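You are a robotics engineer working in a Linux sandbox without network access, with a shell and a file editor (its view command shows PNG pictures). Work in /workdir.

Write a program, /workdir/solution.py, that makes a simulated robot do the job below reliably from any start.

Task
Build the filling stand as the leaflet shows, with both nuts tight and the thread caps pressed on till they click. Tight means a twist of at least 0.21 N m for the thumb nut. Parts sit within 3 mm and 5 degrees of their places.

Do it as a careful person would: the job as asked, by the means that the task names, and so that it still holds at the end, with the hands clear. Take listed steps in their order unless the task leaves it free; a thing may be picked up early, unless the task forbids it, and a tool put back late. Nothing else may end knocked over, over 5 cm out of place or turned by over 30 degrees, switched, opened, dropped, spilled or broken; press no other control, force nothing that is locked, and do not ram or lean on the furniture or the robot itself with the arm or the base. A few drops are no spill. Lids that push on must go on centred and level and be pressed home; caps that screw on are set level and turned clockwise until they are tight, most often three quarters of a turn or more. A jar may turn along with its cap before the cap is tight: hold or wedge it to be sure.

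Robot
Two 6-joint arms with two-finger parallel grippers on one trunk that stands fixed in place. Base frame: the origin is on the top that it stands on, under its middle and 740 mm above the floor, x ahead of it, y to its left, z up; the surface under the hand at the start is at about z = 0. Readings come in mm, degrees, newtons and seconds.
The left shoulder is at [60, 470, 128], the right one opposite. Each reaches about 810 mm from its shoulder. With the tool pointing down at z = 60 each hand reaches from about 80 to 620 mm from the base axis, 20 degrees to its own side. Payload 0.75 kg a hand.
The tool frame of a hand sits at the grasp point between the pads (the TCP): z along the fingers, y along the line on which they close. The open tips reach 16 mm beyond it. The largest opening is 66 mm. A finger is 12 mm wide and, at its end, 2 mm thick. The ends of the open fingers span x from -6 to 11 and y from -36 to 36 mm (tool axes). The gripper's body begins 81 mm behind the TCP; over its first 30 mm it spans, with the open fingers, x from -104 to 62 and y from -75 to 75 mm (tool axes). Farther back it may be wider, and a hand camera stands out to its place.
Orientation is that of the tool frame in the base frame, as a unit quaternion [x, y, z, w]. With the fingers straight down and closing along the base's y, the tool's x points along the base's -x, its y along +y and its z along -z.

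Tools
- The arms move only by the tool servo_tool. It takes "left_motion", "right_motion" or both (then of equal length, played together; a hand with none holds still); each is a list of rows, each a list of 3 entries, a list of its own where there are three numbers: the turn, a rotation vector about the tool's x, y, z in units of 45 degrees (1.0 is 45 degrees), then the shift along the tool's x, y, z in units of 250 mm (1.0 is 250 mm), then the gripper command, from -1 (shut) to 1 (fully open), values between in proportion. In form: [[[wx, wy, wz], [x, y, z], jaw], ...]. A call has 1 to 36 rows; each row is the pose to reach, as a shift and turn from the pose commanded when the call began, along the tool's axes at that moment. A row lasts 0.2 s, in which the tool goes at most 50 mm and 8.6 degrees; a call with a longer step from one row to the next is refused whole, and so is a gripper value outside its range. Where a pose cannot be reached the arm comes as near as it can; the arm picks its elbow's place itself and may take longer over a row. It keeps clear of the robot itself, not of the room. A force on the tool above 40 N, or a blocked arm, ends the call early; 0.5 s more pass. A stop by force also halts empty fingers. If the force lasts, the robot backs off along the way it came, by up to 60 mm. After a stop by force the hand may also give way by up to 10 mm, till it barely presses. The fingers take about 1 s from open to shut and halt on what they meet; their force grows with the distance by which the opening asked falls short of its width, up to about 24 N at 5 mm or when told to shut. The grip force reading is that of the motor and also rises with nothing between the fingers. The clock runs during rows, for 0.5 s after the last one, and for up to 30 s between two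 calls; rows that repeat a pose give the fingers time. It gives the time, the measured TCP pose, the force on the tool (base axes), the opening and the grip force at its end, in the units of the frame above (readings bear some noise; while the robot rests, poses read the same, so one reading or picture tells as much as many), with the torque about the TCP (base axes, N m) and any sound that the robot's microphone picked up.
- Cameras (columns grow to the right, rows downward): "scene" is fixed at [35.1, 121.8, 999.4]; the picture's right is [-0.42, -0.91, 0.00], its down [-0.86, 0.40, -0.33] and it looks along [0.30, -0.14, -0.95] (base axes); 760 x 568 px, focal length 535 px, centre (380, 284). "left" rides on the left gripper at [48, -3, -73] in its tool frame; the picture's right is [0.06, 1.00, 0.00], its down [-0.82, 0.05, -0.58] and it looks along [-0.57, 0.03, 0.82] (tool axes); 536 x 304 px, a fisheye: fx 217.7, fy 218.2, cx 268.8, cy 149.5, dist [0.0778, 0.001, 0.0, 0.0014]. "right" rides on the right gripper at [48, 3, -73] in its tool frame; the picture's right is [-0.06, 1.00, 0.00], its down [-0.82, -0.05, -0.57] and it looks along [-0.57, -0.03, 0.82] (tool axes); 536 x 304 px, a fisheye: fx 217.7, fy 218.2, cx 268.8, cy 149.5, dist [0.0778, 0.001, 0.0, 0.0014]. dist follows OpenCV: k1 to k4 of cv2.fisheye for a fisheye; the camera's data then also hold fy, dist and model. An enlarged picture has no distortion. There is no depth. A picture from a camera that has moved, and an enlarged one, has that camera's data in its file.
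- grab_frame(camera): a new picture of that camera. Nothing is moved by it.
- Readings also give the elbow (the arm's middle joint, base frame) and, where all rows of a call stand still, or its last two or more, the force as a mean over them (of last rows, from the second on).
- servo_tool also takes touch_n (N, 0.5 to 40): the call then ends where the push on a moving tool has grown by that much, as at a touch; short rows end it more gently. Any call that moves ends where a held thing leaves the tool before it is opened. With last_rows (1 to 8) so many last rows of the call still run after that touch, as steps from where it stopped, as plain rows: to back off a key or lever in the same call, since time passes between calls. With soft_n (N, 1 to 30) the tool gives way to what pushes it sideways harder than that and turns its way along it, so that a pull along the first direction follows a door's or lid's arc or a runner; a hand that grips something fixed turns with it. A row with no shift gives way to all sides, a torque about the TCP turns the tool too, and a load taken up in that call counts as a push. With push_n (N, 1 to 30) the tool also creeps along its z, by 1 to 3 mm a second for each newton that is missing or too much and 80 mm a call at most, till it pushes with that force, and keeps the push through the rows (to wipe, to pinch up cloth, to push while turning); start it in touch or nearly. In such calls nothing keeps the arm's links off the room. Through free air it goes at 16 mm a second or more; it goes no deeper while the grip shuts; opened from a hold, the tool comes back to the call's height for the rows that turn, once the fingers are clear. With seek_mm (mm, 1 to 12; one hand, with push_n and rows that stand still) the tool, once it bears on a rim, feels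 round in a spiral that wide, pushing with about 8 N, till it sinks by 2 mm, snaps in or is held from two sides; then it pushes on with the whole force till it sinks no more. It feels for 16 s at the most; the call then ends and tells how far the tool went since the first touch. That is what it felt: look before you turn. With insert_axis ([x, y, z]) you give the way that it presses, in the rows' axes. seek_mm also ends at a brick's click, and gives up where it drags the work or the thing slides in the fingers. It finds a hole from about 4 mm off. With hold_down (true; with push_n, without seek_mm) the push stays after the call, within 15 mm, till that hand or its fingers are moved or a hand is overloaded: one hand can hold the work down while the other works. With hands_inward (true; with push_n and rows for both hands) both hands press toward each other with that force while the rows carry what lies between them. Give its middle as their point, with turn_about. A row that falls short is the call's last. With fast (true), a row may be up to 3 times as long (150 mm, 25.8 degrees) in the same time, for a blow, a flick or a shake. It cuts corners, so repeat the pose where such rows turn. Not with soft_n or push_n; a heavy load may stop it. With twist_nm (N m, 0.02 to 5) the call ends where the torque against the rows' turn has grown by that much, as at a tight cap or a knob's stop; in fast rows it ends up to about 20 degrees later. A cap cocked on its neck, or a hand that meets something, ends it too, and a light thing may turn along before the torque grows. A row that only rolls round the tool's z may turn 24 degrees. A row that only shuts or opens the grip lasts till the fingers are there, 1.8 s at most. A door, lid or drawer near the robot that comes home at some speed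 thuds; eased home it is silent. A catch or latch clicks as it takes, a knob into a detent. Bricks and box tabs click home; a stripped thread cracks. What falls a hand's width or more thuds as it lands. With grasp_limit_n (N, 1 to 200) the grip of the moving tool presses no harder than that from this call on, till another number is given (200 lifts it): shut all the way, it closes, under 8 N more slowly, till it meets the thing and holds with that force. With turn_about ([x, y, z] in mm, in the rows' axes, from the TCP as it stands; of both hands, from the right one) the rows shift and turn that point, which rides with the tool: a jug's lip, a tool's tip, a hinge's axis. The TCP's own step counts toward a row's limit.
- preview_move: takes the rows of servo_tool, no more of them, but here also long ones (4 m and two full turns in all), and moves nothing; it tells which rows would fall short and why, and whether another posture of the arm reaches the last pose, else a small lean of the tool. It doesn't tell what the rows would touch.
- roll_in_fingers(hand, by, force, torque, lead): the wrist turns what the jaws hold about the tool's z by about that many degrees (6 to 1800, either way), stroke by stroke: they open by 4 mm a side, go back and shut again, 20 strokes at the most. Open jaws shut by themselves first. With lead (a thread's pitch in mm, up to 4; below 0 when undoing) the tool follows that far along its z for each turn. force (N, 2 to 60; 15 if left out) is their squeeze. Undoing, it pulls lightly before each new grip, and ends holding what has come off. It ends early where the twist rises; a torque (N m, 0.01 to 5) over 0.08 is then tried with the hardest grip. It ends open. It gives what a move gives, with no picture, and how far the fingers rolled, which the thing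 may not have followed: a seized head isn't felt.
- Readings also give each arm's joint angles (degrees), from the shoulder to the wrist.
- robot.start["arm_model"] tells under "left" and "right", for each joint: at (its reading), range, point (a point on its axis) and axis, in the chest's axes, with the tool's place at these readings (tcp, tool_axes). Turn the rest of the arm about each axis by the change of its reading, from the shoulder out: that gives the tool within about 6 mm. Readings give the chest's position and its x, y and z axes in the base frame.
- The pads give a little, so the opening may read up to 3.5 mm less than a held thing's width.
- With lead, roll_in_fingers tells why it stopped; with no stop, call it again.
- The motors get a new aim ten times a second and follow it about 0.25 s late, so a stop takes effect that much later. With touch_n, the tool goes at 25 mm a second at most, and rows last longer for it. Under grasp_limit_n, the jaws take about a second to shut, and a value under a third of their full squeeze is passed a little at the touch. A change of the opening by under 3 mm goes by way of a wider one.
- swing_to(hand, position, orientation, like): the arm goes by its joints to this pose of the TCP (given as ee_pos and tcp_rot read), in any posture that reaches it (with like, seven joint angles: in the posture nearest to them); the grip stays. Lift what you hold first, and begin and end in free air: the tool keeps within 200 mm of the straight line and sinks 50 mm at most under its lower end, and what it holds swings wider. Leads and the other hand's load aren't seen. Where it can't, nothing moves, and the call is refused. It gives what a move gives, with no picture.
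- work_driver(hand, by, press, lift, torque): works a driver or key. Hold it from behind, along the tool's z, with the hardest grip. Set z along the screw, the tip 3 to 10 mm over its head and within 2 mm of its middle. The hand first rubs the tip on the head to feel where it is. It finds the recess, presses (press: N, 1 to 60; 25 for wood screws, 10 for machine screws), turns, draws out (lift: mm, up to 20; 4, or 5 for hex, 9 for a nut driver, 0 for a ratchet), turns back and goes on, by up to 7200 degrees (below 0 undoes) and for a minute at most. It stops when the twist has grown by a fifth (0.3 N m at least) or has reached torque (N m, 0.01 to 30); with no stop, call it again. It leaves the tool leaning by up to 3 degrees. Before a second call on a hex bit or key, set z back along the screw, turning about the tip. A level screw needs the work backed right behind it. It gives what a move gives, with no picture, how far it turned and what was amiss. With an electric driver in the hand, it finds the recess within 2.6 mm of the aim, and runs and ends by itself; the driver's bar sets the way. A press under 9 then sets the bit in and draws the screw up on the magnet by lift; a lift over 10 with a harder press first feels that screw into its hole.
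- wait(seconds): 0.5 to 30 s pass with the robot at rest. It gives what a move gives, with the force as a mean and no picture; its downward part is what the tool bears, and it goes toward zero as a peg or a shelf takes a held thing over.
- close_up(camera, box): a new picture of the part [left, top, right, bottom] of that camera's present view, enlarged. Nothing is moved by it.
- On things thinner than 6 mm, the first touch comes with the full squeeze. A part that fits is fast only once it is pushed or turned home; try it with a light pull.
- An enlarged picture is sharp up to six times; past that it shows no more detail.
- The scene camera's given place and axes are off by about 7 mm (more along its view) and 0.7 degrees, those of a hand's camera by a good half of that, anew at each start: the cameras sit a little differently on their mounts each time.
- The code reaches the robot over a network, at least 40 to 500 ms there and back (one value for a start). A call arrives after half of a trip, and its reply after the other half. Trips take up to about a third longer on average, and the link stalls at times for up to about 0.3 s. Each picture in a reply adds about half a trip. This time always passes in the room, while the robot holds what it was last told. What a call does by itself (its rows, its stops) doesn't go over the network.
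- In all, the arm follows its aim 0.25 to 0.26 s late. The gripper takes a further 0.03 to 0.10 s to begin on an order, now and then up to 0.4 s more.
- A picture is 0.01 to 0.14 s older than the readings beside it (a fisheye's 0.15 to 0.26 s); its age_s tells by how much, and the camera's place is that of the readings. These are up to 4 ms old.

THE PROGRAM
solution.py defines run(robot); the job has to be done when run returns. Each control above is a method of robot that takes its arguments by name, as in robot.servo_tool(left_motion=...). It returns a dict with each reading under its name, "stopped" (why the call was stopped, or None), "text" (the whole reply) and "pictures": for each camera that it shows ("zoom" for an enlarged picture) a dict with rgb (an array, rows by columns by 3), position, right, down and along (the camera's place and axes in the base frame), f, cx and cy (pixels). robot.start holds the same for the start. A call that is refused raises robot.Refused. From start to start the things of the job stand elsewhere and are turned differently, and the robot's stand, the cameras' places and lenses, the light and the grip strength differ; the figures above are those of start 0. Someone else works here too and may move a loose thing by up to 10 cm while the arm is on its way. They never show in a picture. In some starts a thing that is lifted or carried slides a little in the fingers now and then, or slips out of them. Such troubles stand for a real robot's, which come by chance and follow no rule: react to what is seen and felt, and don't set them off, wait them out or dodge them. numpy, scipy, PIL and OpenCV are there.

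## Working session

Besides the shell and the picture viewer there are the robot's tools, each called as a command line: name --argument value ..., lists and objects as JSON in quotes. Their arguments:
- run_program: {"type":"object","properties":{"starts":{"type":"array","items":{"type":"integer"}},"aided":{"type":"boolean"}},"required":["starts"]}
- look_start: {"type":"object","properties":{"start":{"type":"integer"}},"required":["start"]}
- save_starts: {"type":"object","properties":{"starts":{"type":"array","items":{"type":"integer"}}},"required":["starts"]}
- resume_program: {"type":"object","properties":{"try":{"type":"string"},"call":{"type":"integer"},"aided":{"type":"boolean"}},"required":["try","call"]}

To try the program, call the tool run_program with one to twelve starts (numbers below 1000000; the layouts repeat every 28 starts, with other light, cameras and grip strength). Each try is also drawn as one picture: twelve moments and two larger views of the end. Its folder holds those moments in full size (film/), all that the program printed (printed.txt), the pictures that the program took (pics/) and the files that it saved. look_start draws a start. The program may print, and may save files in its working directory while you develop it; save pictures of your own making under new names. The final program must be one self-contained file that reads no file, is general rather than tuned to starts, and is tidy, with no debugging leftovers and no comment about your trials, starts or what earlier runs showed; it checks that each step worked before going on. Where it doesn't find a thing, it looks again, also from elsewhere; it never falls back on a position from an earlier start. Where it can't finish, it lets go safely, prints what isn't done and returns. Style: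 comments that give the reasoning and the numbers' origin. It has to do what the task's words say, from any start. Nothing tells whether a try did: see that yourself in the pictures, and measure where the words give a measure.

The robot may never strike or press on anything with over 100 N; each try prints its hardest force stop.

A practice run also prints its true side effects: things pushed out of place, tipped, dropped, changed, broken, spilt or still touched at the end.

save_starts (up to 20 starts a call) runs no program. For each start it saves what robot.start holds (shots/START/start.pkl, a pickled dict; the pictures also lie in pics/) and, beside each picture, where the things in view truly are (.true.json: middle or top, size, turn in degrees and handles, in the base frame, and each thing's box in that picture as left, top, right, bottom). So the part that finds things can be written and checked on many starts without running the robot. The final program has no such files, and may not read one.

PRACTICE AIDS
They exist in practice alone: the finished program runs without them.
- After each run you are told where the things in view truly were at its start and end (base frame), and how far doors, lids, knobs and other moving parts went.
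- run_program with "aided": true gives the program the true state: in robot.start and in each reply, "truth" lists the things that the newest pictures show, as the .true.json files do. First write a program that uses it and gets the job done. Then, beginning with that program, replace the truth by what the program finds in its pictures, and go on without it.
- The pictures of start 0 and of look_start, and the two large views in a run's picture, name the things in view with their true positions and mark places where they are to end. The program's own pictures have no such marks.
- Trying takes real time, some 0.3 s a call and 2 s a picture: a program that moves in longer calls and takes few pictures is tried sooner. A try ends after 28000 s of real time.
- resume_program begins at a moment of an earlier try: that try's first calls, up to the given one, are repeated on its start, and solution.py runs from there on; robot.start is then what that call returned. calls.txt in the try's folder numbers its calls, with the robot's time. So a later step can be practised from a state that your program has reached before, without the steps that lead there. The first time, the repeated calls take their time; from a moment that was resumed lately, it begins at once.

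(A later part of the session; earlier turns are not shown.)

run_program --starts '[0,1,2,7]' --aided true

```text
start 0: the program ran to its end; ended at 314 s after 211 calls; force stops 0; side effects: none; picture: runs/009_start0/film.png
truly, at the start (base frame, mm): stand base middle [298.0, -110.0, 111.0], turned -87.0 degrees; drip tray middle [408.0, -90.0, 11.0], turned -89.0 degrees; uncapped bottle middle [293.0, -457.0, 77.0], turned 155.0 degrees; filling funnel middle [346.0, 107.0, 41.0], turned -92.0 degrees; funnel rail middle [509.0, -115.0, 18.0], turned -90.0 degrees; uncapped bottle middle [565.0, -418.0, 77.0], turned 100.0 degrees; filling funnel middle [569.0, 166.0, 39.0], turned 108.0 degrees; strainer middle [381.0, -407.0, 9.0], turned -13.0 degrees; strainer middle [220.0, -371.0, 9.0], turned 31.0 degrees; uncapped bottle middle [341.0, -316.0, 77.0], turned -21.0 degrees; filling funnel middle [258.0, 109.0, 41.0], turned -92.0 degrees; funnel lid middle [360.0, 232.0, 13.0], turned -72.0 degrees; funnel lid middle [477.0, 231.0, 13.0], turned 98.0 degrees; spacer middle [148.0, 143.0, 25.0], turned 77.0 degrees; strainer middle [138.0, -105.0, 9.0], turned 10.0 degrees; spacer middle [470.0, -297.0, 25.0], turned 140.0 degrees
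truly, at the end (base frame, mm): stand base middle [298.0, -110.0, 111.0], turned -87.0 degrees; drip tray middle [298.0, -111.0, 25.0], turned -87.0 degrees; uncapped bottle middle [298.0, -113.0, 95.0], turned -158.0 degrees; filling funnel middle [346.0, 107.0, 41.0], turned -92.0 degrees; funnel rail middle [300.0, -108.0, 207.0], turned -86.0 degrees; uncapped bottle middle [303.0, -180.0, 95.0], turned 149.0 degrees; filling funnel middle [569.0, 166.0, 39.0], turned 108.0 degrees; strainer middle [381.0, -407.0, 9.0], turned -13.0 degrees; strainer middle [220.0, -371.0, 9.0], turned 31.0 degrees; uncapped bottle middle [294.0, -45.0, 95.0], turned -5.0 degrees; filling funnel middle [258.0, 109.0, 41.0], turned -92.0 degrees; funnel lid middle [360.0, 232.0, 13.0], turned -72.0 degrees; funnel lid middle [477.0, 231.0, 13.0], turned 98.0 degrees; spacer middle [290.0, 19.0, 159.0], turned 103.0 degrees; strainer middle [138.0, -105.0, 9.0], turned 10.0 degrees; spacer middle [305.0, -238.0, 159.0], turned 172.0 degrees
real 458 s, cpu 11 s, 211 calls

start 1: the program ran to its end; ended at 277 s after 187 calls; force stops 0; side effects: none; picture: runs/009_start1/film.png
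truly, at the start (base frame, mm): stand base middle [327.0, -172.0, 111.0], turned -93.0 degrees; drip tray middle [433.0, -169.0, 11.0], turned -90.0 degrees; uncapped bottle middle [154.0, -125.0, 77.0], turned -167.0 degrees; filling funnel middle [177.0, 64.0, 39.0], turned 90.0 degrees; funnel rail middle [506.0, -144.0, 18.0], turned -89.0 degrees; uncapped bottle middle [338.0, -463.0, 77.0], turned 125.0 degrees; filling funnel middle [551.0, 120.0, 39.0], turned -151.0 degrees; strainer middle [455.0, -428.0, 9.0], turned 157.0 degrees; strainer middle [596.0, -515.0, 9.0], turned -41.0 degrees; uncapped bottle middle [434.0, -341.0, 77.0], turned -85.0 degrees; filling funnel middle [404.0, 125.0, 39.0], turned -174.0 degrees; funnel lid middle [196.0, -35.0, 13.0], turned -10.0 degrees; funnel lid middle [55.0, 114.0, 13.0], turned -25.0 degrees; spacer middle [220.0, -148.0, 25.0], turned -153.0 degrees; strainer middle [114.0, -314.0, 9.0], turned -131.0 degrees; spacer middle [252.0, -388.0, 25.0], turned 109.0 degrees
truly, at the end (base frame, mm): stand base middle [327.0, -172.0, 111.0], turned -93.0 degrees; drip tray middle [327.0, -172.0, 25.0], turned -94.0 degrees; uncapped bottle middle [326.0, -172.0, 95.0], turned 159.0 degrees; filling funnel middle [177.0, 64.0, 39.0], turned 90.0 degrees; funnel rail middle [327.0, -172.0, 188.0], turned -94.0 degrees; uncapped bottle middle [324.0, -241.0, 95.0], turned 166.0 degrees; filling funnel middle [551.0, 120.0, 39.0], turned -151.0 degrees; strainer middle [455.0, -428.0, 9.0], turned 157.0 degrees; uncapped bottle middle [330.0, -102.0, 95.0], turned -45.0 degrees; filling funnel middle [404.0, 125.0, 39.0], turned -174.0 degrees; funnel lid middle [196.0, -35.0, 13.0], turned -10.0 degrees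; funnel lid middle [55.0, 114.0, 13.0], turned -25.0 degrees; spacer middle [319.0, -300.0, 159.0], turned 129.0 degrees; strainer middle [114.0, -314.0, 9.0], turned -131.0 degrees; spacer middle [335.0, -45.0, 159.0], turned 134.0 degrees; funnel lid middle [192.0, 169.0, 13.0], turned -90.0 degrees
real 423 s, cpu 11 s, 187 calls

start 2: the program ran to its end; ended at 230 s after 157 calls; force stops 0; side effects: fill bottle broken; fill bottle broken; fill spacer is still touched; picture: runs/009_start2/film.png
truly, at the start (base frame, mm): stand base middle [325.0, -102.0, 111.0], turned -88.0 degrees; drip tray middle [428.0, -115.0, 11.0], turned -90.0 degrees; uncapped bottle middle [62.0, -130.0, 77.0], turned -69.0 degrees; filling funnel middle [485.0, 151.0, 39.0], turned -103.0 degrees; funnel rail middle [499.0, -107.0, 18.0], turned -91.0 degrees; uncapped bottle middle [123.0, -266.0, 77.0], turned 26.0 degrees; filling funnel middle [216.0, -73.0, 39.0], turned 95.0 degrees; strainer middle [322.0, -423.0, 9.0], turned 54.0 degrees; strainer middle [260.0, -331.0, 9.0], turned -141.0 degrees; uncapped bottle middle [418.0, -364.0, 77.0], turned -74.0 degrees; filling funnel middle [208.0, 15.0, 39.0], turned 85.0 degrees; funnel lid middle [374.0, 204.0, 13.0], turned 91.0 degrees; funnel lid middle [102.0, 102.0, 13.0], turned -129.0 degrees; spacer middle [198.0, -273.0, 25.0], turned 60.0 degrees; strainer middle [408.0, -463.0, 9.0], turned -52.0 degrees; spacer middle [202.0, -205.0, 25.0], turned -60.0 degrees
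truly, at the end (base frame, mm): stand base middle [325.0, -102.0, 111.0], turned -88.0 degrees; drip tray middle [325.0, -101.0, 25.0], turned -88.0 degrees; uncapped bottle middle [328.0, -98.0, 95.0], turned -96.0 degrees; filling funnel middle [485.0, 151.0, 39.0], turned -103.0 degrees; funnel rail middle [499.0, -107.0, 18.0], turned -91.0 degrees; uncapped bottle middle [368.0, 24.0, 56.0], turned -41.0 degrees; filling funnel middle [216.0, -73.0, 39.0], turned 95.0 degrees; strainer middle [322.0, -423.0, 9.0], turned 54.0 degrees; strainer middle [260.0, -331.0, 9.0], turned -141.0 degrees; uncapped bottle middle [328.0, -170.0, 95.0], turned -40.0 degrees; filling funnel middle [208.0, 15.0, 39.0], turned 85.0 degrees; funnel lid middle [374.0, 204.0, 13.0], turned 91.0 degrees; funnel lid middle [102.0, 102.0, 13.0], turned -129.0 degrees; spacer middle [198.0, -273.0, 25.0], turned 60.0 degrees; strainer middle [408.0, -463.0, 9.0], turned -52.0 degrees; spacer middle [318.0, 23.0, 246.0], turned -116.0 degrees
the spacer does not go in
real 347 s, cpu 8 s, 157 calls

start 7: the program ran to its end; ended at 331 s after 213 calls; force stops 0; side effects: fill bottle broken; fill bottle broken; picture: runs/009_start7/film.png
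truly, at the start (base frame, mm): stand base middle [313.0, -140.0, 111.0], turned -90.0 degrees; drip tray middle [421.0, -140.0, 11.0], turned -90.0 degrees; uncapped bottle middle [496.0, -322.0, 77.0], turned -154.0 degrees; filling funnel middle [42.0, 152.0, 39.0], turned 102.0 degrees; funnel rail middle [509.0, -115.0, 18.0], turned -90.0 degrees; uncapped bottle middle [145.0, -336.0, 77.0], turned -28.0 degrees; filling funnel middle [93.0, 9.0, 39.0], turned -96.0 degrees; strainer middle [130.0, -252.0, 9.0], turned 121.0 degrees; strainer middle [466.0, -403.0, 9.0], turned -15.0 degrees; uncapped bottle middle [391.0, -475.0, 77.0], turned 101.0 degrees; filling funnel middle [80.0, -98.0, 39.0], turned 83.0 degrees; funnel lid middle [435.0, 178.0, 13.0], turned 121.0 degrees; funnel lid middle [504.0, 283.0, 13.0], turned -135.0 degrees; spacer middle [236.0, -120.0, 25.0], turned 133.0 degrees; strainer middle [252.0, -456.0, 9.0], turned 16.0 degrees; spacer middle [360.0, -371.0, 25.0], turned -3.0 degrees
truly, at the end (base frame, mm): stand base middle [313.0, -140.0, 111.0], turned -90.0 degrees; drip tray middle [314.0, -141.0, 25.0], turned -90.0 degrees; uncapped bottle middle [314.0, -209.0, 95.0], turned -124.0 degrees; filling funnel middle [42.0, 152.0, 39.0], turned 102.0 degrees; funnel rail middle [313.0, -141.0, 188.0], turned -90.0 degrees; uncapped bottle middle [314.0, -73.0, 95.0], turned -28.0 degrees; filling funnel middle [93.0, 9.0, 39.0], turned -96.0 degrees; strainer middle [130.0, -252.0, 9.0], turned 121.0 degrees; strainer middle [466.0, -403.0, 9.0], turned -15.0 degrees; uncapped bottle middle [312.0, -144.0, 95.0], turned 147.0 degrees; filling funnel middle [80.0, -98.0, 39.0], turned 83.0 degrees; funnel lid middle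 [435.0, 178.0, 13.0], turned 121.0 degrees; funnel lid middle [504.0, 283.0, 13.0], turned -135.0 degrees; spacer middle [313.0, -13.0, 159.0], turned 174.0 degrees; strainer middle [252.0, -456.0, 9.0], turned 16.0 degrees; spacer middle [313.0, -269.0, 159.0], turned 5.0 degrees
real 497 s, cpu 11 s, 213 calls
```

```bash
cd /workdir; cut -c1-170 runs/009_start0/trace.txt; cut -c1-170 runs/009_start2/trace.txt | sed -n '12,200p'
```

```text
   6 tray [414. -93.  -0.] right cost 2.4 lean 10 cpu 0.0 t 7.0
   8    fit tray  [0.81] moved [ 0.87  0.01 -0.01 -0.    0.02  0.01]
   9    slide miss [ 1.01 -2.4  -2.16] F [0.8 1.8 0.9]
  21    settle [ 0.96 -2.45 -1.16] -> [-0.78 -0.48 -2.04] 12 False
  22    grip 0 -> 58.7 23.7
  25    fit tray held [0.81 0.94] moved [ 1.75  0.6   0.04  0.16 -0.02  0.08]
  26    slide miss [-0.52 -1.5  -3.48] F [ 2.8  4.6 -2.4]
  30    settle [-0.59 -1.63  0.51] -> [0.28 0.51 3.02] 4 True
  32    sink 6.0 -> -1.9 side [-0.55 -1.75] 2 F [ 0.8  1.2 -1.5]
  33    slide miss [-0.42  0.11 -0.61] F [ 0.5  1.6 -3. ]
  33    sink -0.1 -> -0.1 side [0. 0.] 0 F [ 0.5  1.6 -3. ]
  34    grip 66.0 -> 66.1 0.1
  36    fit tray seated [0.76 0.99] moved [ 1.35  0.23  1.12 -0.04  0.27 -0.02]
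  36 bottle [ 346. -319.   -0.] right cost 0.0 lean 0 cpu 0.1 t 55.1
  38    fit bottle  [0.65] moved [ 0.48  0.07 -0.07 -0.    0.01  0.  ]
  39    slide miss [ 0.5  -0.32 -0.86] F [ 1.4  0.2 -0.5]
  39    settle [ 0.5  -0.33  0.15] -> [ 0.5  -0.33  0.15] 0 True
  40    grip 0 -> 23.2 24.0
  43    fit bottle held [0.39 0.91 0.8 ] moved [0.5  0.33 0.48 0.48 0.86 0.  ]
  44    slide miss [-0.05 -0.21 -3.79] F [-2.5 -3.1 -6. ]
  48    settle [-0.48 -1.51  0.21] -> [0.62 0.84 5.1 ] 4 True
  56    sink 8.1 -> -1.6 side [-0.42 -2.89] 8 F [-0.8 -1.7 -2.6]
  57    slide miss [ 0.41 -0.59  1.83] F [-3.4 -6.2 -4. ]
  62    sink 2.3 -> 2.4 side [0.58 1.15] 5 F [ -9.3 -16.   -7.4]
  63    grip 40.0 -> 40.2 0.1
  65    fit bottle seated [0.6  0.85 0.81] moved [ 0.14 -1.14 -0.75 -0.69  0.46  0.  ]
  65 bottle [ 298. -460.   -0.] right cost 0.0 lean 0 cpu 0.1 t 97.4
  67    fit bottle  [0.58] moved [-0.4  -0.18  0.1   0.02  0.   -0.  ]
  68    slide miss [-0.39 -0.48 -0.76] F [-0.7  0.4 -4.5]
  68    settle [-0.47 -0.47  0.26] -> [-0.47 -0.47  0.26] 0 True
  69    grip 0 -> 23.8 24.1
  72    fit bottle held [0.55 0.93 0.9  1.  ] moved [ 0.11  0.07 -0.41 -0.1   0.38  0.  ]
  73    slide miss [ 0.49 -1.07 -0.77] F [3.7 4.9 2. ]
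  85    settle [ 0.11 -1.48  3.23] -> [0.15 0.06 4.8 ] 12 False
  91    sink 7.8 -> -0.1 side [ 4.12 -3.77] 6 F [4.4 6.4 3. ]
  92    slide miss [ 0.08 -1.18  3.44] F [-6.8 -9.  -4.6]
  96    sink 3.9 -> 1.4 side [ 0.14 -1.38] 4 F [-10.3 -12.2  -8.1]
  97    grip 40.0 -> 39.6 0.1
  99    fit bottle seated [0.37 0.91 0.9  0.72] moved [ 0.7  -0.16 -1.53 -0.12 -0.7   0.  ]
  99 bottle [ 569. -422.    0.] right cost 0.0 lean 0 cpu 0.2 t 143.7
 101    fit bottle  [0.66] moved [ 0.72 -0.25 -0.51  0.04  0.02  0.  ]
 102    slide miss [ 0.66 -1.02 -2.72] F [-1.3 -0.2 -2.5]
 103    settle [ 0.63 -1.02 -1.71] -> [-0.25  0.48 -1.32] 1 True
 104    grip 0 -> 23.5 24.0
 107    fit bottle held [0.61 0.88 0.9   nan 0.84] moved [-0.42  0.36 -0.11  0.07  0.44 -0.  ]
 108    slide miss [ 0.33  0.24 -0.04] F [ 2.2  0.9 -0.5]
 115    settle [0.65 0.07 3.96] -> [0.73 0.75 3.7 ] 7 True
 119    sink 6.7 -> -1.4 side [-0.35 -2.1 ] 4 F [-0.4 -1.5 -2.7]
 120    slide miss [ 1.08 -0.37 -0.04] F [3.6 2.2 0.3]
 123    sink 0.5 -> 0.4 side [ 1.56 -0.97] 3 F [-1.6 -0.3  1.7]
 124    grip 40.0 -> 40.7 0.2
 126    fit bottle seated [0.35 0.88 0.9   nan 0.6 ] moved [-0.14 -0.67  0.93 -0.24  0.26  0.  ]
 126 spacer [154. 141.  -0.] left cost 0.3 lean 10 cpu 0.1 t 15.1
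 129    fit spacer  [0.98] moved [-0.24 -0.15  0.08 -0.01  0.02 -0.  ]
 130    slide miss [-0.47 -0.13 -0.44] F [-1.  -1.2  0.4]
 130    settle [-0.49 -0.1   0.57] -> [-0.49 -0.1   0.57] 0 True
 131    grip 0 -> 16.6 24.4
 134    fit spacer held [0.93 0.85 0.85 0.63 0.69] moved [-1.01 -0.05 -0.1   0.11  0.04  0.  ]
 135    slide miss [ 0.25  0.21 -2.48] F [ -4.8   9.8 -11. ]
 139    settle [0.14 0.43 1.53] -> [-0.34  0.82  4.35] 4 True
 144    sink 7.4 -> -1.7 side [ 0.58 -1.12] 5 F [  5.6 -11.1   5. ]
 145    slide miss [ 0.1  -0.18 -0.44] F [  6.7 -15.2   9.3]
 148    sink 0.1 -> 0.2 side [-0.24  0.14] 3 F [-3.5  7.  -4.5]
 149    grip 32.0 -> 31.9 0.0
 151    fit spacer seated [0.91 0.78 0.86 0.71 0.66] moved [ 0.09  0.08 -0.95 -0.07 -0.32  0.  ]
 151 spacer [ 475. -300.   -1.] right cost 0.0 lean 0 cpu 0.1 t 186.5
 154    fit spacer  [0.94] moved [ 0.47  0.31 -0.17  0.05  0.02 -0.  ]
 155    slide miss [ 0.36 -0.47  0.95] F [0.8 0.5 1.1]
 157    settle [ 0.36 -0.46  1.95] -> [ 0.19 -0.36  0.96] 2 True
 158    grip 0 -> 16.7 24.0
 161    fit spacer held [0.86 0.78 0.79  nan  nan] moved [ 0.32  0.69 -0.27  0.44  0.23  0.  ]
 162    slide miss [ 0.34 -0.62  0.53] F [1.8 1.7 1.3]
 167    settle [ 0.56 -0.5   4.52] -> [-1.08 -0.69  4.56] 5 True
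 171    sink 7.6 -> -1.2 side [1.79 1.49] 4 F [4.6 4.3 4.8]
 172    slide miss [ 0.06 -0.06 -0.68] F [2.3 2.8 2.1]
 172    sink -0.2 -> -0.2 side [0. 0.] 0 F [2.3 2.8 2.1]
 173    grip 32.0 -> 31.4 0.1
 175    fit spacer seated [0.8  0.92 0.9   nan  nan] moved [ 0.05  0.09 -0.38  0.07  0.14  0.  ]
 175 rail [ 515. -118.   14.] right cost 0.9 lean 5 cpu 0.0 t 267.5
 177    fit rail  [0.93] moved [-0.62  0.44 -0.02  0.    0.    0.  ]
 178    slide miss [-0.61 -0.94  1.9 ] F [-14.7 -11.2  -3.4]
 180    settle [-0.6  -0.94  2.9 ] -> [ 0.32 -0.05  1.35] 2 True
 181    grip 0 -> 39.3 24.3
 184    fit rail held [0.94  nan  nan  nan  nan] moved [-0.02  0.38  0.3  -0.06  0.06 -0.03]
 185    slide miss [ 0.54 -0.07 -3.42] F [ 1.1  1.8 -2.7]
 197    settle [ 0.49 -0.19  0.6 ] -> [ 0.35 -1.14  2.99] 12 False
 201    sink 6.0 -> -0.9 side [0.8 0.6] 4 F [-3.5 -3.9 -4.5]
 202    slide miss [ 0.1   0.13 21.84] F [ 0.3  1.1 17.1]
 208    sink 22.3 -> 18.9 side [0.42 0.84] 6 F [2.9 5.  6.7]
 209    grip 54.0 -> 53.8 0.0
 211    fit rail seated [0.54 0.37  nan  nan  nan] moved [-1.79 -0.86  3.82  0.15 -0.04 -0.3 ]
  34    grip 66.0 -> 65.9 0.1
  36    fit tray seated [0.91 0.89] moved [0.5  0.69 1.71 0.07 0.06 0.01]
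  36 bottle [ 129. -266.   -0.] right cost 0.0 lean 0 cpu 0.1 t 55.6
  38    fit bottle  [0.52] moved [0.08 0.21 0.12 0.   0.01 0.  ]
  39    slide miss [ 1.36 -1.25 -1.61] F [-0.9 -4.2 -6. ]
  40    settle [ 1.34 -1.3  -0.59] -> [-0.58  0.23 -0.18] 1 True
  41    grip 0 -> 23.3 32.5
  44    fit bottle held [0.61 0.83 0.83] moved [ 0.51  0.47 -1.35  0.08  0.26  0.  ]
  45    slide miss [ 1.66 -0.67 -3.52] F [10.7 16.6  5.2]
  57    settle [ 1.02 -1.71  0.5 ] -> [0.67 1.82 4.58] 12 False
  62    sink 7.6 -> -0.9 side [-0.86 -5.18] 5 F [ 8.2 13.7  5.1]
  63    slide miss [ 0.03  0.21 10.87] F [-1.   1.9  6.3]
  66    sink 11.4 -> 11.8 side [ 0.49 -0.35] 3 F [-3.4 -4.7 -2.7]
  67    grip 40.0 -> 40.2 0.1
  69    fit bottle seated [0.24 0.81 0.89] moved [0. 0. 0. 0. 0. 0.]
  69 bottle [  67. -129.    1.] right cost 0.0 lean 0 cpu 0.2 t 102.7
  71    fit bottle  [0.51] moved [-0.13  0.06  0.35 -0.04 -0.01 -0.  ]
  72    slide miss [ 0.23 -0.54  0.01] F [-0.8 -3.4 -3.2]
  72    settle [ 0.21 -0.55  1.02] -> [ 0.21 -0.55  1.02] 0 True
  73    !! None heard: crack
  73    grip 0 -> 21.8 33.0
  76    fit bottle held [0.52 0.79 0.93 0.26] moved [-3.81 -0.33 -0.04 -0.69 -0.99 -0.  ]
  77    slide miss [ 2.37 -1.3   3.49] F [ -9.1 -13.1  -6.9]
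  85    settle [ 2.61 -0.54  7.45] -> [0.49 0.34 3.99] 8 True
  88    sink 7.0 -> -0.1 side [ 1.02 -1.03] 3 F [4.7 6.7 2.3]
  89    slide miss [ 1.01 -0.02 -0.14] F [ 8.8 12.3  6.4]
  92    sink 0.4 -> 0.3 side [0.38 0.16] 3 F [ 8.2 14.3 10. ]
  93    grip 40.0 -> 40.3 0.1
  95    fit bottle seated [0.37 0.78 0.92 0.39] moved [ 0.52 -0.82  0.25 -0.58 -0.33  0.  ]
  95 bottle [ 425. -360.   -0.] right cost 0.0 lean 0 cpu 0.1 t 141.0
  97    fit bottle  [0.53] moved [ 0.41 -0.02  0.   -0.    0.03  0.  ]
  98    slide miss [ 0.68 -0.4  -0.2 ] F [ 1.5  1.4 -2. ]
  98    settle [ 0.63 -0.4   0.81] -> [ 0.63 -0.4   0.81] 0 True
  99    !! None heard: crack
  99    grip 0 -> 22.0 32.9
 102    fit bottle held [0.37 0.89 0.97  nan 0.14] moved [ 0.62  0.24 -0.01 -0.31  4.21  0.  ]
 103    slide miss [ 0.58 -0.36 -2.13] F [-0.7  1.1 -2.7]
 115    settle [ 0.11 -0.95  1.83] -> [0.24 1.46 4.84] 12 False
 119    sink 7.8 -> -0.4 side [-0.65 -3.55] 4 F [ 1.3  2.  -0.4]
 120    slide miss [ 0.77 -0.64  1.58] F [3.2 3.1 1.7]
 123    sink 2.1 -> 2.1 side [0.8  1.17] 3 F [4.1 4.1 6.9]
 124    grip 40.0 -> 40.3 0.1
 126    fit bottle seated [0.43 0.81 0.96 0.35 0.36] moved [-0.39 -0.34  0.81 -0.62  0.07  0.  ]
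 126 spacer [ 207. -203.   -1.] right cost 2.4 lean 30 cpu 0.1 t 185.8
 128    fit spacer  [0.95] moved [-0.65  1.13 -0.07  0.04 -0.01  0.  ]
 129    slide miss [ 0.96 -0.94 -1.36] F [ 1.9  2.5 -3.4]
 132    settle [ 0.94 -0.97 -0.36] -> [ 0.12 -0.3   1.18] 3 True
 133    grip 0 -> 16.6 32.9
 136    fit spacer held [0.91 0.79  nan  nan  nan] moved [-0.76  0.6   0.39  0.22  0.03  0.  ]
 137    slide miss [ 1.21 -0.63 -3.03] F [ 8.5 17.3  8.4]
 149    settle [ 1.16 -0.83  0.96] -> [-0.03  0.21  4.12] 12 False
 157    sink 7.1 -> 2.3 side [-3.2  -2.85] 8 F [4.8 7.8 6.3]
 157 TROUBLE the spacer does not go in
```

View /workdir/runs/009_start2/film.png

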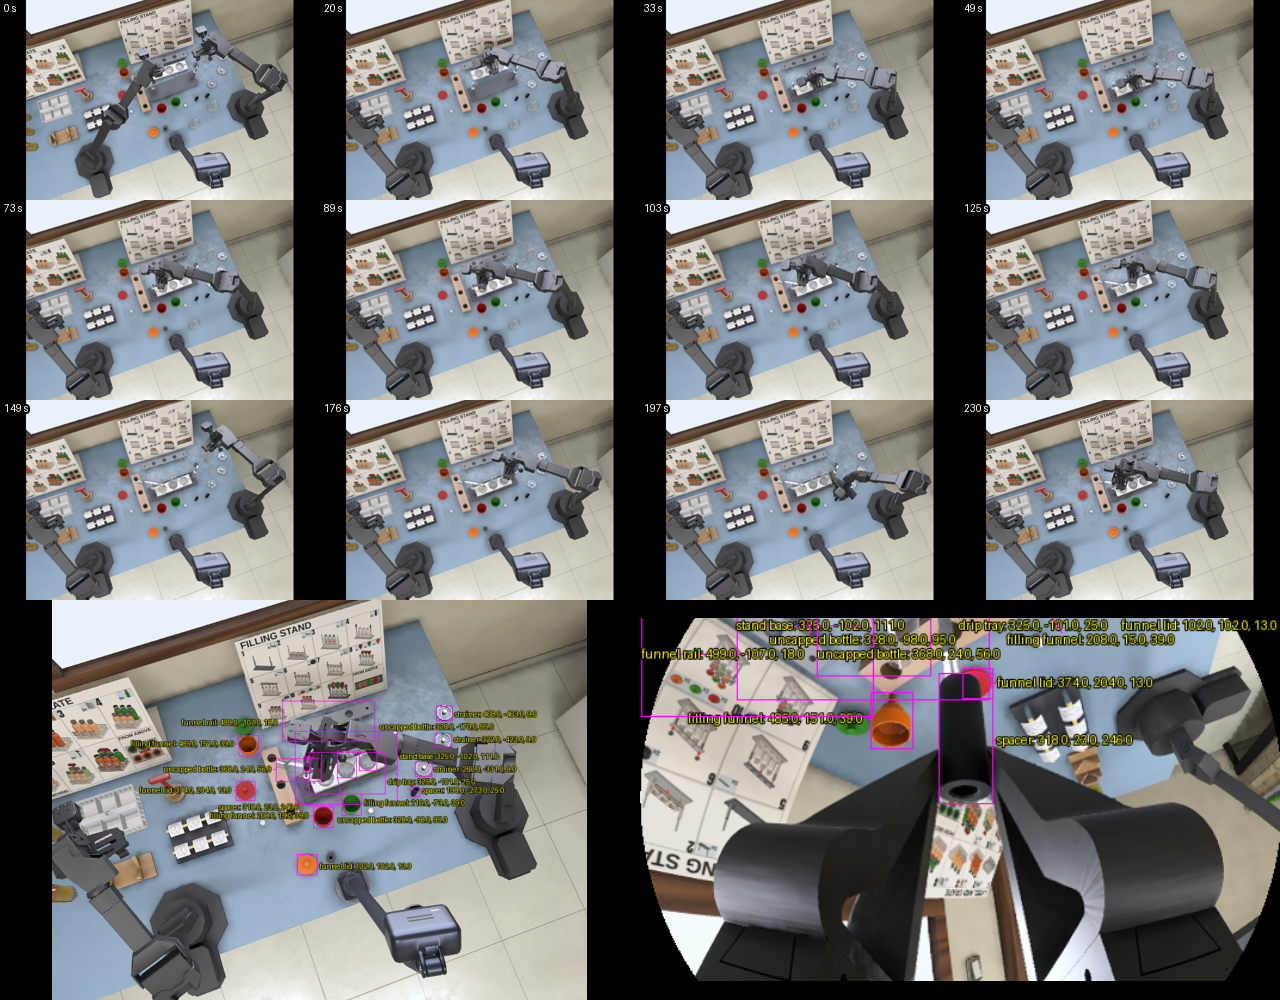

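```bash
cd /workdir; ls; wc -l src/* exp/*; cat build.sh; cat src/a_geometry.py src/b_arm.py
```

```text
__pycache__
build.sh
exp
mont.py
pics
runs
shots
solution.py
src
start0
tmp
   81 src/a_geometry.py
  158 src/b_arm.py
  152 src/c_shapes.py
   70 src/d_view.py
  252 src/e_world.py
  240 src/f_find.py
  138 src/g_plan.py
  140 src/h_hands.py
   84 exp/core0.py
   44 exp/dog.py
   27 exp/e1.py
   32 exp/e2.py
   36 exp/e3.py
   48 exp/e4.py
   19 exp/e5.py
   61 exp/off.py
   61 exp/trace.py
   70 exp/vis0.py
 1713 total
#!/bin/bash
# ./build.sh LIMIT [extra files]: dev build; ./build.sh final: the plain program
cd /workdir
if [ "$1" = final ]; then cat src/*.py > solution.py; else L=$1; shift; (cat src/*.py "$@"; echo "DOG_LIMIT=$L"; cat exp/dog.py) > solution.py; fi
python3 -m py_compile solution.py && wc -l solution.py
"""Builds the filling stand: tray, bottles, spacers, rail, nuts, caps, funnels, strainers, lids.

The arms' readings are off by millimetres and degrees, the fits have half a millimetre of play.
So one Kalman filter holds the errors of arms and cameras together with the poses of all parts,
and is fed by fitting the parts' edges to pictures. Every step is planned against that model,
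aimed from a last close picture, and checked before the next begins. Units: mm, radians, N.
"""
import collections
import functools
import itertools

import cv2
import numpy as np
from scipy import ndimage
from scipy.spatial import ConvexHull
from scipy.spatial.transform import Rotation

DEG = np.pi / 180
X, Y, Z = np.eye(3)
norm = np.linalg.norm


class Trouble(Exception):
    """A step did not work out; the text tells what was seen or felt."""


# ------------------------------------------------------------------------------------ geometry

def turn(axis, angle):
    """Rotation matrices about axis 0, 1 or 2, for an array of angles."""
    angle = np.asarray(angle, float)
    R = np.zeros(angle.shape + (3, 3))
    i, j = (axis + 1) % 3, (axis + 2) % 3
    R[..., axis, axis] = 1
    R[..., i, i] = R[..., j, j] = np.cos(angle)
    R[..., j, i] = np.sin(angle)
    R[..., i, j] = -R[..., j, i]
    return R


def pose(p=(0, 0, 0), R=np.eye(3)):
    p = np.asarray(p, float)
    T = np.zeros(np.broadcast_shapes(p.shape[:-1], R.shape[:-2]) + (4, 4))
    T[..., :3, :3], T[..., :3, 3], T[..., 3, 3] = R, p, 1
    return T


def inv(T):
    R = np.swapaxes(T[..., :3, :3], -1, -2)
    return pose(-(R @ T[..., :3, 3:])[..., 0], R)


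def carry(T, points):
    return points @ np.swapaxes(T[..., :3, :3], -1, -2) + T[..., None, :3, 3]


def raised(T, dz):
    return pose(np.multiply.outer(dz, Z)) @ T


def from_twist(v):
    """The pose of six numbers: a shift and a rotation vector."""
    return pose(v[..., :3], Rotation.from_rotvec(v[..., 3:]).as_matrix())


def to_twist(T):
    return np.concatenate([T[..., :3, 3], Rotation.from_matrix(T[..., :3, :3]).as_rotvec()], -1)


def unit(v):
    return v / (norm(v, axis=-1, keepdims=True) + 1e-12)


def between(a, b):
    """The angle between two directions."""
    return np.arccos(np.clip(np.sum(unit(a) * unit(b), -1), -1, 1))


def pointing_down(heading, lean=0.0, roll=0.0):
    """Tool axes: the camera looks toward the heading, and the fingers lean that way."""
    return turn(2, heading) @ turn(1, -np.asarray(lean)) @ turn(0, roll) @ np.diag([-1.0, 1, -1])


# ---------------------------------------------------------------------------------------- arms

# Link lengths and joint ranges, from robot.start["arm_model"]. The ranges are cut by a few
# degrees, and the elbow's so that it never straightens (at 11 degrees), where it can't steer.
UPPER_ARM, FOREARM, HAND = np.array([59.55, 0, 300]), 300.0, 199.7
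LOWEST = np.array([-170, -95, 22, -170, -100, -170]) * DEG
HIGHEST = np.array([170, 66, 172, 170, 122, 170]) * DEG
WIDEST = 66.0
# How far each joint trails its aim (degrees; measured on slow moves): by friction against the
# way it moves, and by sag per 400 mm of the hand's lever. Arm.learn refines these as it goes.
FRICTION = np.array([0.25, 0.8, 0.45, 0.2, 0.25, 0.25]) * DEG
STICTION = np.array([0.3, 1.1, 0.55, 0.3, 0.3, 0.3]) * DEG
SAG = np.array([0, 0.7, 0.6, 0, 0, 0]) * DEG


class Arm:
    """One arm, in joint angles as they are read; World knows how these differ from the truth."""

    def __init__(self, robot, side):
        self.robot, self.side = robot, side
        self.out = 1 if side == "left" else -1
        self.shoulder = np.array([60.0, 470 * self.out, 128])
        self.load = None
        self.trail = np.c_[FRICTION, SAG, np.zeros(6)]
        self.trail_doubt = np.tile(np.diag([0.15, 0.3, 0.2]) ** 2 * DEG ** 2, (6, 1, 1))
        self.read(robot.start)
        self.opening = self.width
        self.lose_aim()

    def chain(self, q):
        """Elbow, wrist, the forearm's axes and the tool's pose."""
        swivel = turn(2, q[..., 0])
        elbow = self.shoulder + swivel @ turn(1, q[..., 1]) @ UPPER_ARM
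        fore = swivel @ turn(1, q[..., 1] + q[..., 2])
        wrist = elbow + FOREARM * fore[..., 2]
        R = fore @ turn(2, q[..., 3]) @ turn(1, q[..., 4]) @ turn(2, q[..., 5])
        return elbow, wrist, fore, pose(wrist + HAND * R[..., 2], R)

    def tool(self, q):
        return self.chain(q)[3]

    def jacobian(self, q, point=np.zeros(3)):
        """Per joint (rows), how a point of the tool shifts and how the tool turns."""
        elbow, wrist, fore, T = self.chain(q)
        pitch = (fore @ turn(2, q[..., 3]))[..., 1]
        axes = np.stack([Z + 0 * elbow, fore[..., 1], fore[..., 1], fore[..., 2], pitch, T[..., :3, 2]], -2)
        pivots = np.stack([self.shoulder + 0 * elbow] * 2 + [elbow] + [wrist] * 3, -2)
        return np.concatenate([np.cross(axes, carry(T, point[None]) - pivots), axes], -1)

    def lever(self, q):
        """The lever of the hand's weight (100 mm behind the TCP) at each joint, in 400 mm."""
        return self.jacobian(q, -100 * Z)[..., 2] / 400

    def solve(self, T):
        """Joint angles for tool poses, with the elbow up and the wrist bent down; NaN out of reach."""
        d = T[..., :3, 3] - HAND * T[..., :3, 2] - self.shoulder
        out, up = np.hypot(d[..., 0], d[..., 1]), d[..., 2]
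        upper, crank = norm(UPPER_ARM), np.arctan2(UPPER_ARM[0], UPPER_ARM[2])
        cosine = (out ** 2 + up ** 2 - upper ** 2 - FOREARM ** 2) / (2 * upper * FOREARM)
        fold = np.arccos(np.where(abs(cosine) < 1, cosine, np.nan))
        rise = np.arctan2(out, up) - np.arctan2(FOREARM * np.sin(fold), upper + FOREARM * cosine)
        swivel = np.arctan2(d[..., 1], d[..., 0])
        M = turn(1, -rise - fold) @ turn(2, -swivel) @ T[..., :3, :3]
        return np.stack([swivel, rise - crank, fold + crank, np.arctan2(M[..., 1, 2], M[..., 0, 2]),
                         np.arccos(np.clip(M[..., 2, 2], -1, 1)), np.arctan2(M[..., 2, 1], -M[..., 2, 0])], -1)

    def read(self, reply):
        """Takes in a reply. Angles come rounded to 0.1 degree, nearly a millimetre at the
        tool, so they are blended with the TCP's pose, which comes to 0.1 mm."""
        get = lambda name: np.array(reply[f"{self.side}_{name}"], float)
        q = np.delete(get("joint angles"), 2) * DEG
        q[[0, 3, 5]] *= -self.out
        T, J = self.tool(q), self.jacobian(q)
        spin = Rotation.from_quat(get("tcp_rot")) * Rotation.from_matrix(T[:3, :3].T)
        miss = np.r_[get("ee_pos") - T[:3, 3], spin.as_rotvec()]
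        weighted = J / np.repeat([0.08, 0.08 * DEG], 3) ** 2
        self.q = q + np.linalg.solve(weighted @ J.T + np.eye(6) / (0.05 * DEG) ** 2, weighted @ miss)
        self.width, self.force = float(get("gripper_width")), get("contact_force")
        self.reply = reply

    def resting_aim(self, q):
        """The aim under which the joints stay at q with no urge to either side."""
        return q + self.trail[:, 1] * self.lever(q) + self.trail[:, 2]

    def lose_aim(self):
        """Rows count from the last aim, which no reading tells: after a stop it is a guess."""
        self.aim, self.aim_known = self.resting_aim(self.q), False

    def regain_aim(self):
        """In free air, a swing to where the tool already is makes the aim known again."""
        aim = self.resting_aim(self.q)
        T = self.tool(aim)
        like = aim / DEG
        like[[0, 3, 5]] *= -self.out
        try:
            self.read(self.robot.swing_to(hand=self.side, position=T[:3, 3].tolist(),
                                          orientation=Rotation.from_matrix(T[:3, :3]).as_quat().tolist(),
                                          like=np.insert(like, 2, 0).tolist()))
        except self.robot.Refused:
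            return self.lose_aim()
        self.aim, self.aim_known = aim, not self.reply["stopped"]

    def send(self, aims, **options):
        """Plays a list of joint aims, one a row; returns why it was stopped, or None."""
        for first in range(0, len(aims), 36):
            part = np.array(aims[first:first + 36])
            steps = to_twist(inv(self.tool(self.aim)) @ self.tool(part))
            jaw = float(np.clip(2 * self.opening / WIDEST - 1, -1, 1))
            rows = [[(s[3:] / (45 * DEG)).tolist(), (s[:3] / 250).tolist(), jaw] for s in steps]
            self.read(self.robot.servo_tool(**{self.side + "_motion": rows}, **options))
            self.aim = part[-1]
            if self.reply["stopped"]:
                self.lose_aim()
                return self.reply["stopped"]
        return None

    def follow(self, path, step=36.0, **options):
        """Moves through joint waypoints at so many mm a row (a degree counts as 6 mm, which
        keeps a row under its 8.6 degrees). Each joint's aim leads by what the joint will trail."""
        path = np.vstack([self.q, path])
        fine = np.vstack([np.linspace(a, b, 12, endpoint=False) for a, b in zip(path, path[1:])] + [path[-1]])
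        T = self.tool(fine)
        moves = to_twist(inv(T[:-1]) @ T[1:])
        lengths = np.maximum(norm(moves[:, :3], axis=1), 6 / DEG * np.maximum(
            norm(moves[:, 3:], axis=1), abs(np.diff(fine, axis=0)).max(1)))
        way = np.r_[0, np.cumsum(lengths + 1e-9)]
        pace = np.ones(int(np.ceil(way[-1] / step)) + 2)
        pace[[0, -1]] = 0.35                     # easing in and out spares the grip a jerk
        marks = np.cumsum(pace) / pace.sum() * way[-1]
        q = np.stack([np.interp(marks, way, joint) for joint in fine.T], -1)
        heading = np.clip(np.gradient(np.vstack([self.q, q]), axis=0)[1:] * len(q) / (0.3 * DEG), -1, 1)
        aims = self.resting_aim(q) + self.trail[:, 0] * heading
        stopped = self.send([*aims, aims[-1], self.resting_aim(q[-1])], **options)
        if not stopped and self.aim_known:
            self.learn(aims[-1], heading[-1], abs(path[-1] - path[-2]) > 1.5 * DEG)
        return stopped

    def nudge(self, change):
        """Small joint steps. A joint at rest sticks, so it is broken loose with a short pulse."""
        rest = self.resting_aim(self.q + change)
        pulse = (STICTION * np.sign(change) + 1.5 * change) * (abs(change) > 0.04 * DEG)
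        return self.send([rest + pulse, rest])

    def grip(self, opening):
        self.opening = opening
        return self.send([self.aim])

    def learn(self, aim, heading, moved):
        """Recursive least squares on how far each joint that moved has stayed behind."""
        for j, (way, lever) in enumerate(zip(heading, self.lever(self.q))):
            terms, P = np.array([way, lever, 1]), self.trail_doubt[j]
            surprise = aim[j] - self.q[j] - terms @ self.trail[j]
            if moved[j] and abs(surprise) < 1.2 * DEG:
                gain = P @ terms / (terms @ P @ terms + (0.25 * DEG) ** 2)
                self.trail[j] += gain * surprise
                P -= np.outer(gain, terms @ P) - np.eye(3) * (0.01 * DEG) ** 2
```

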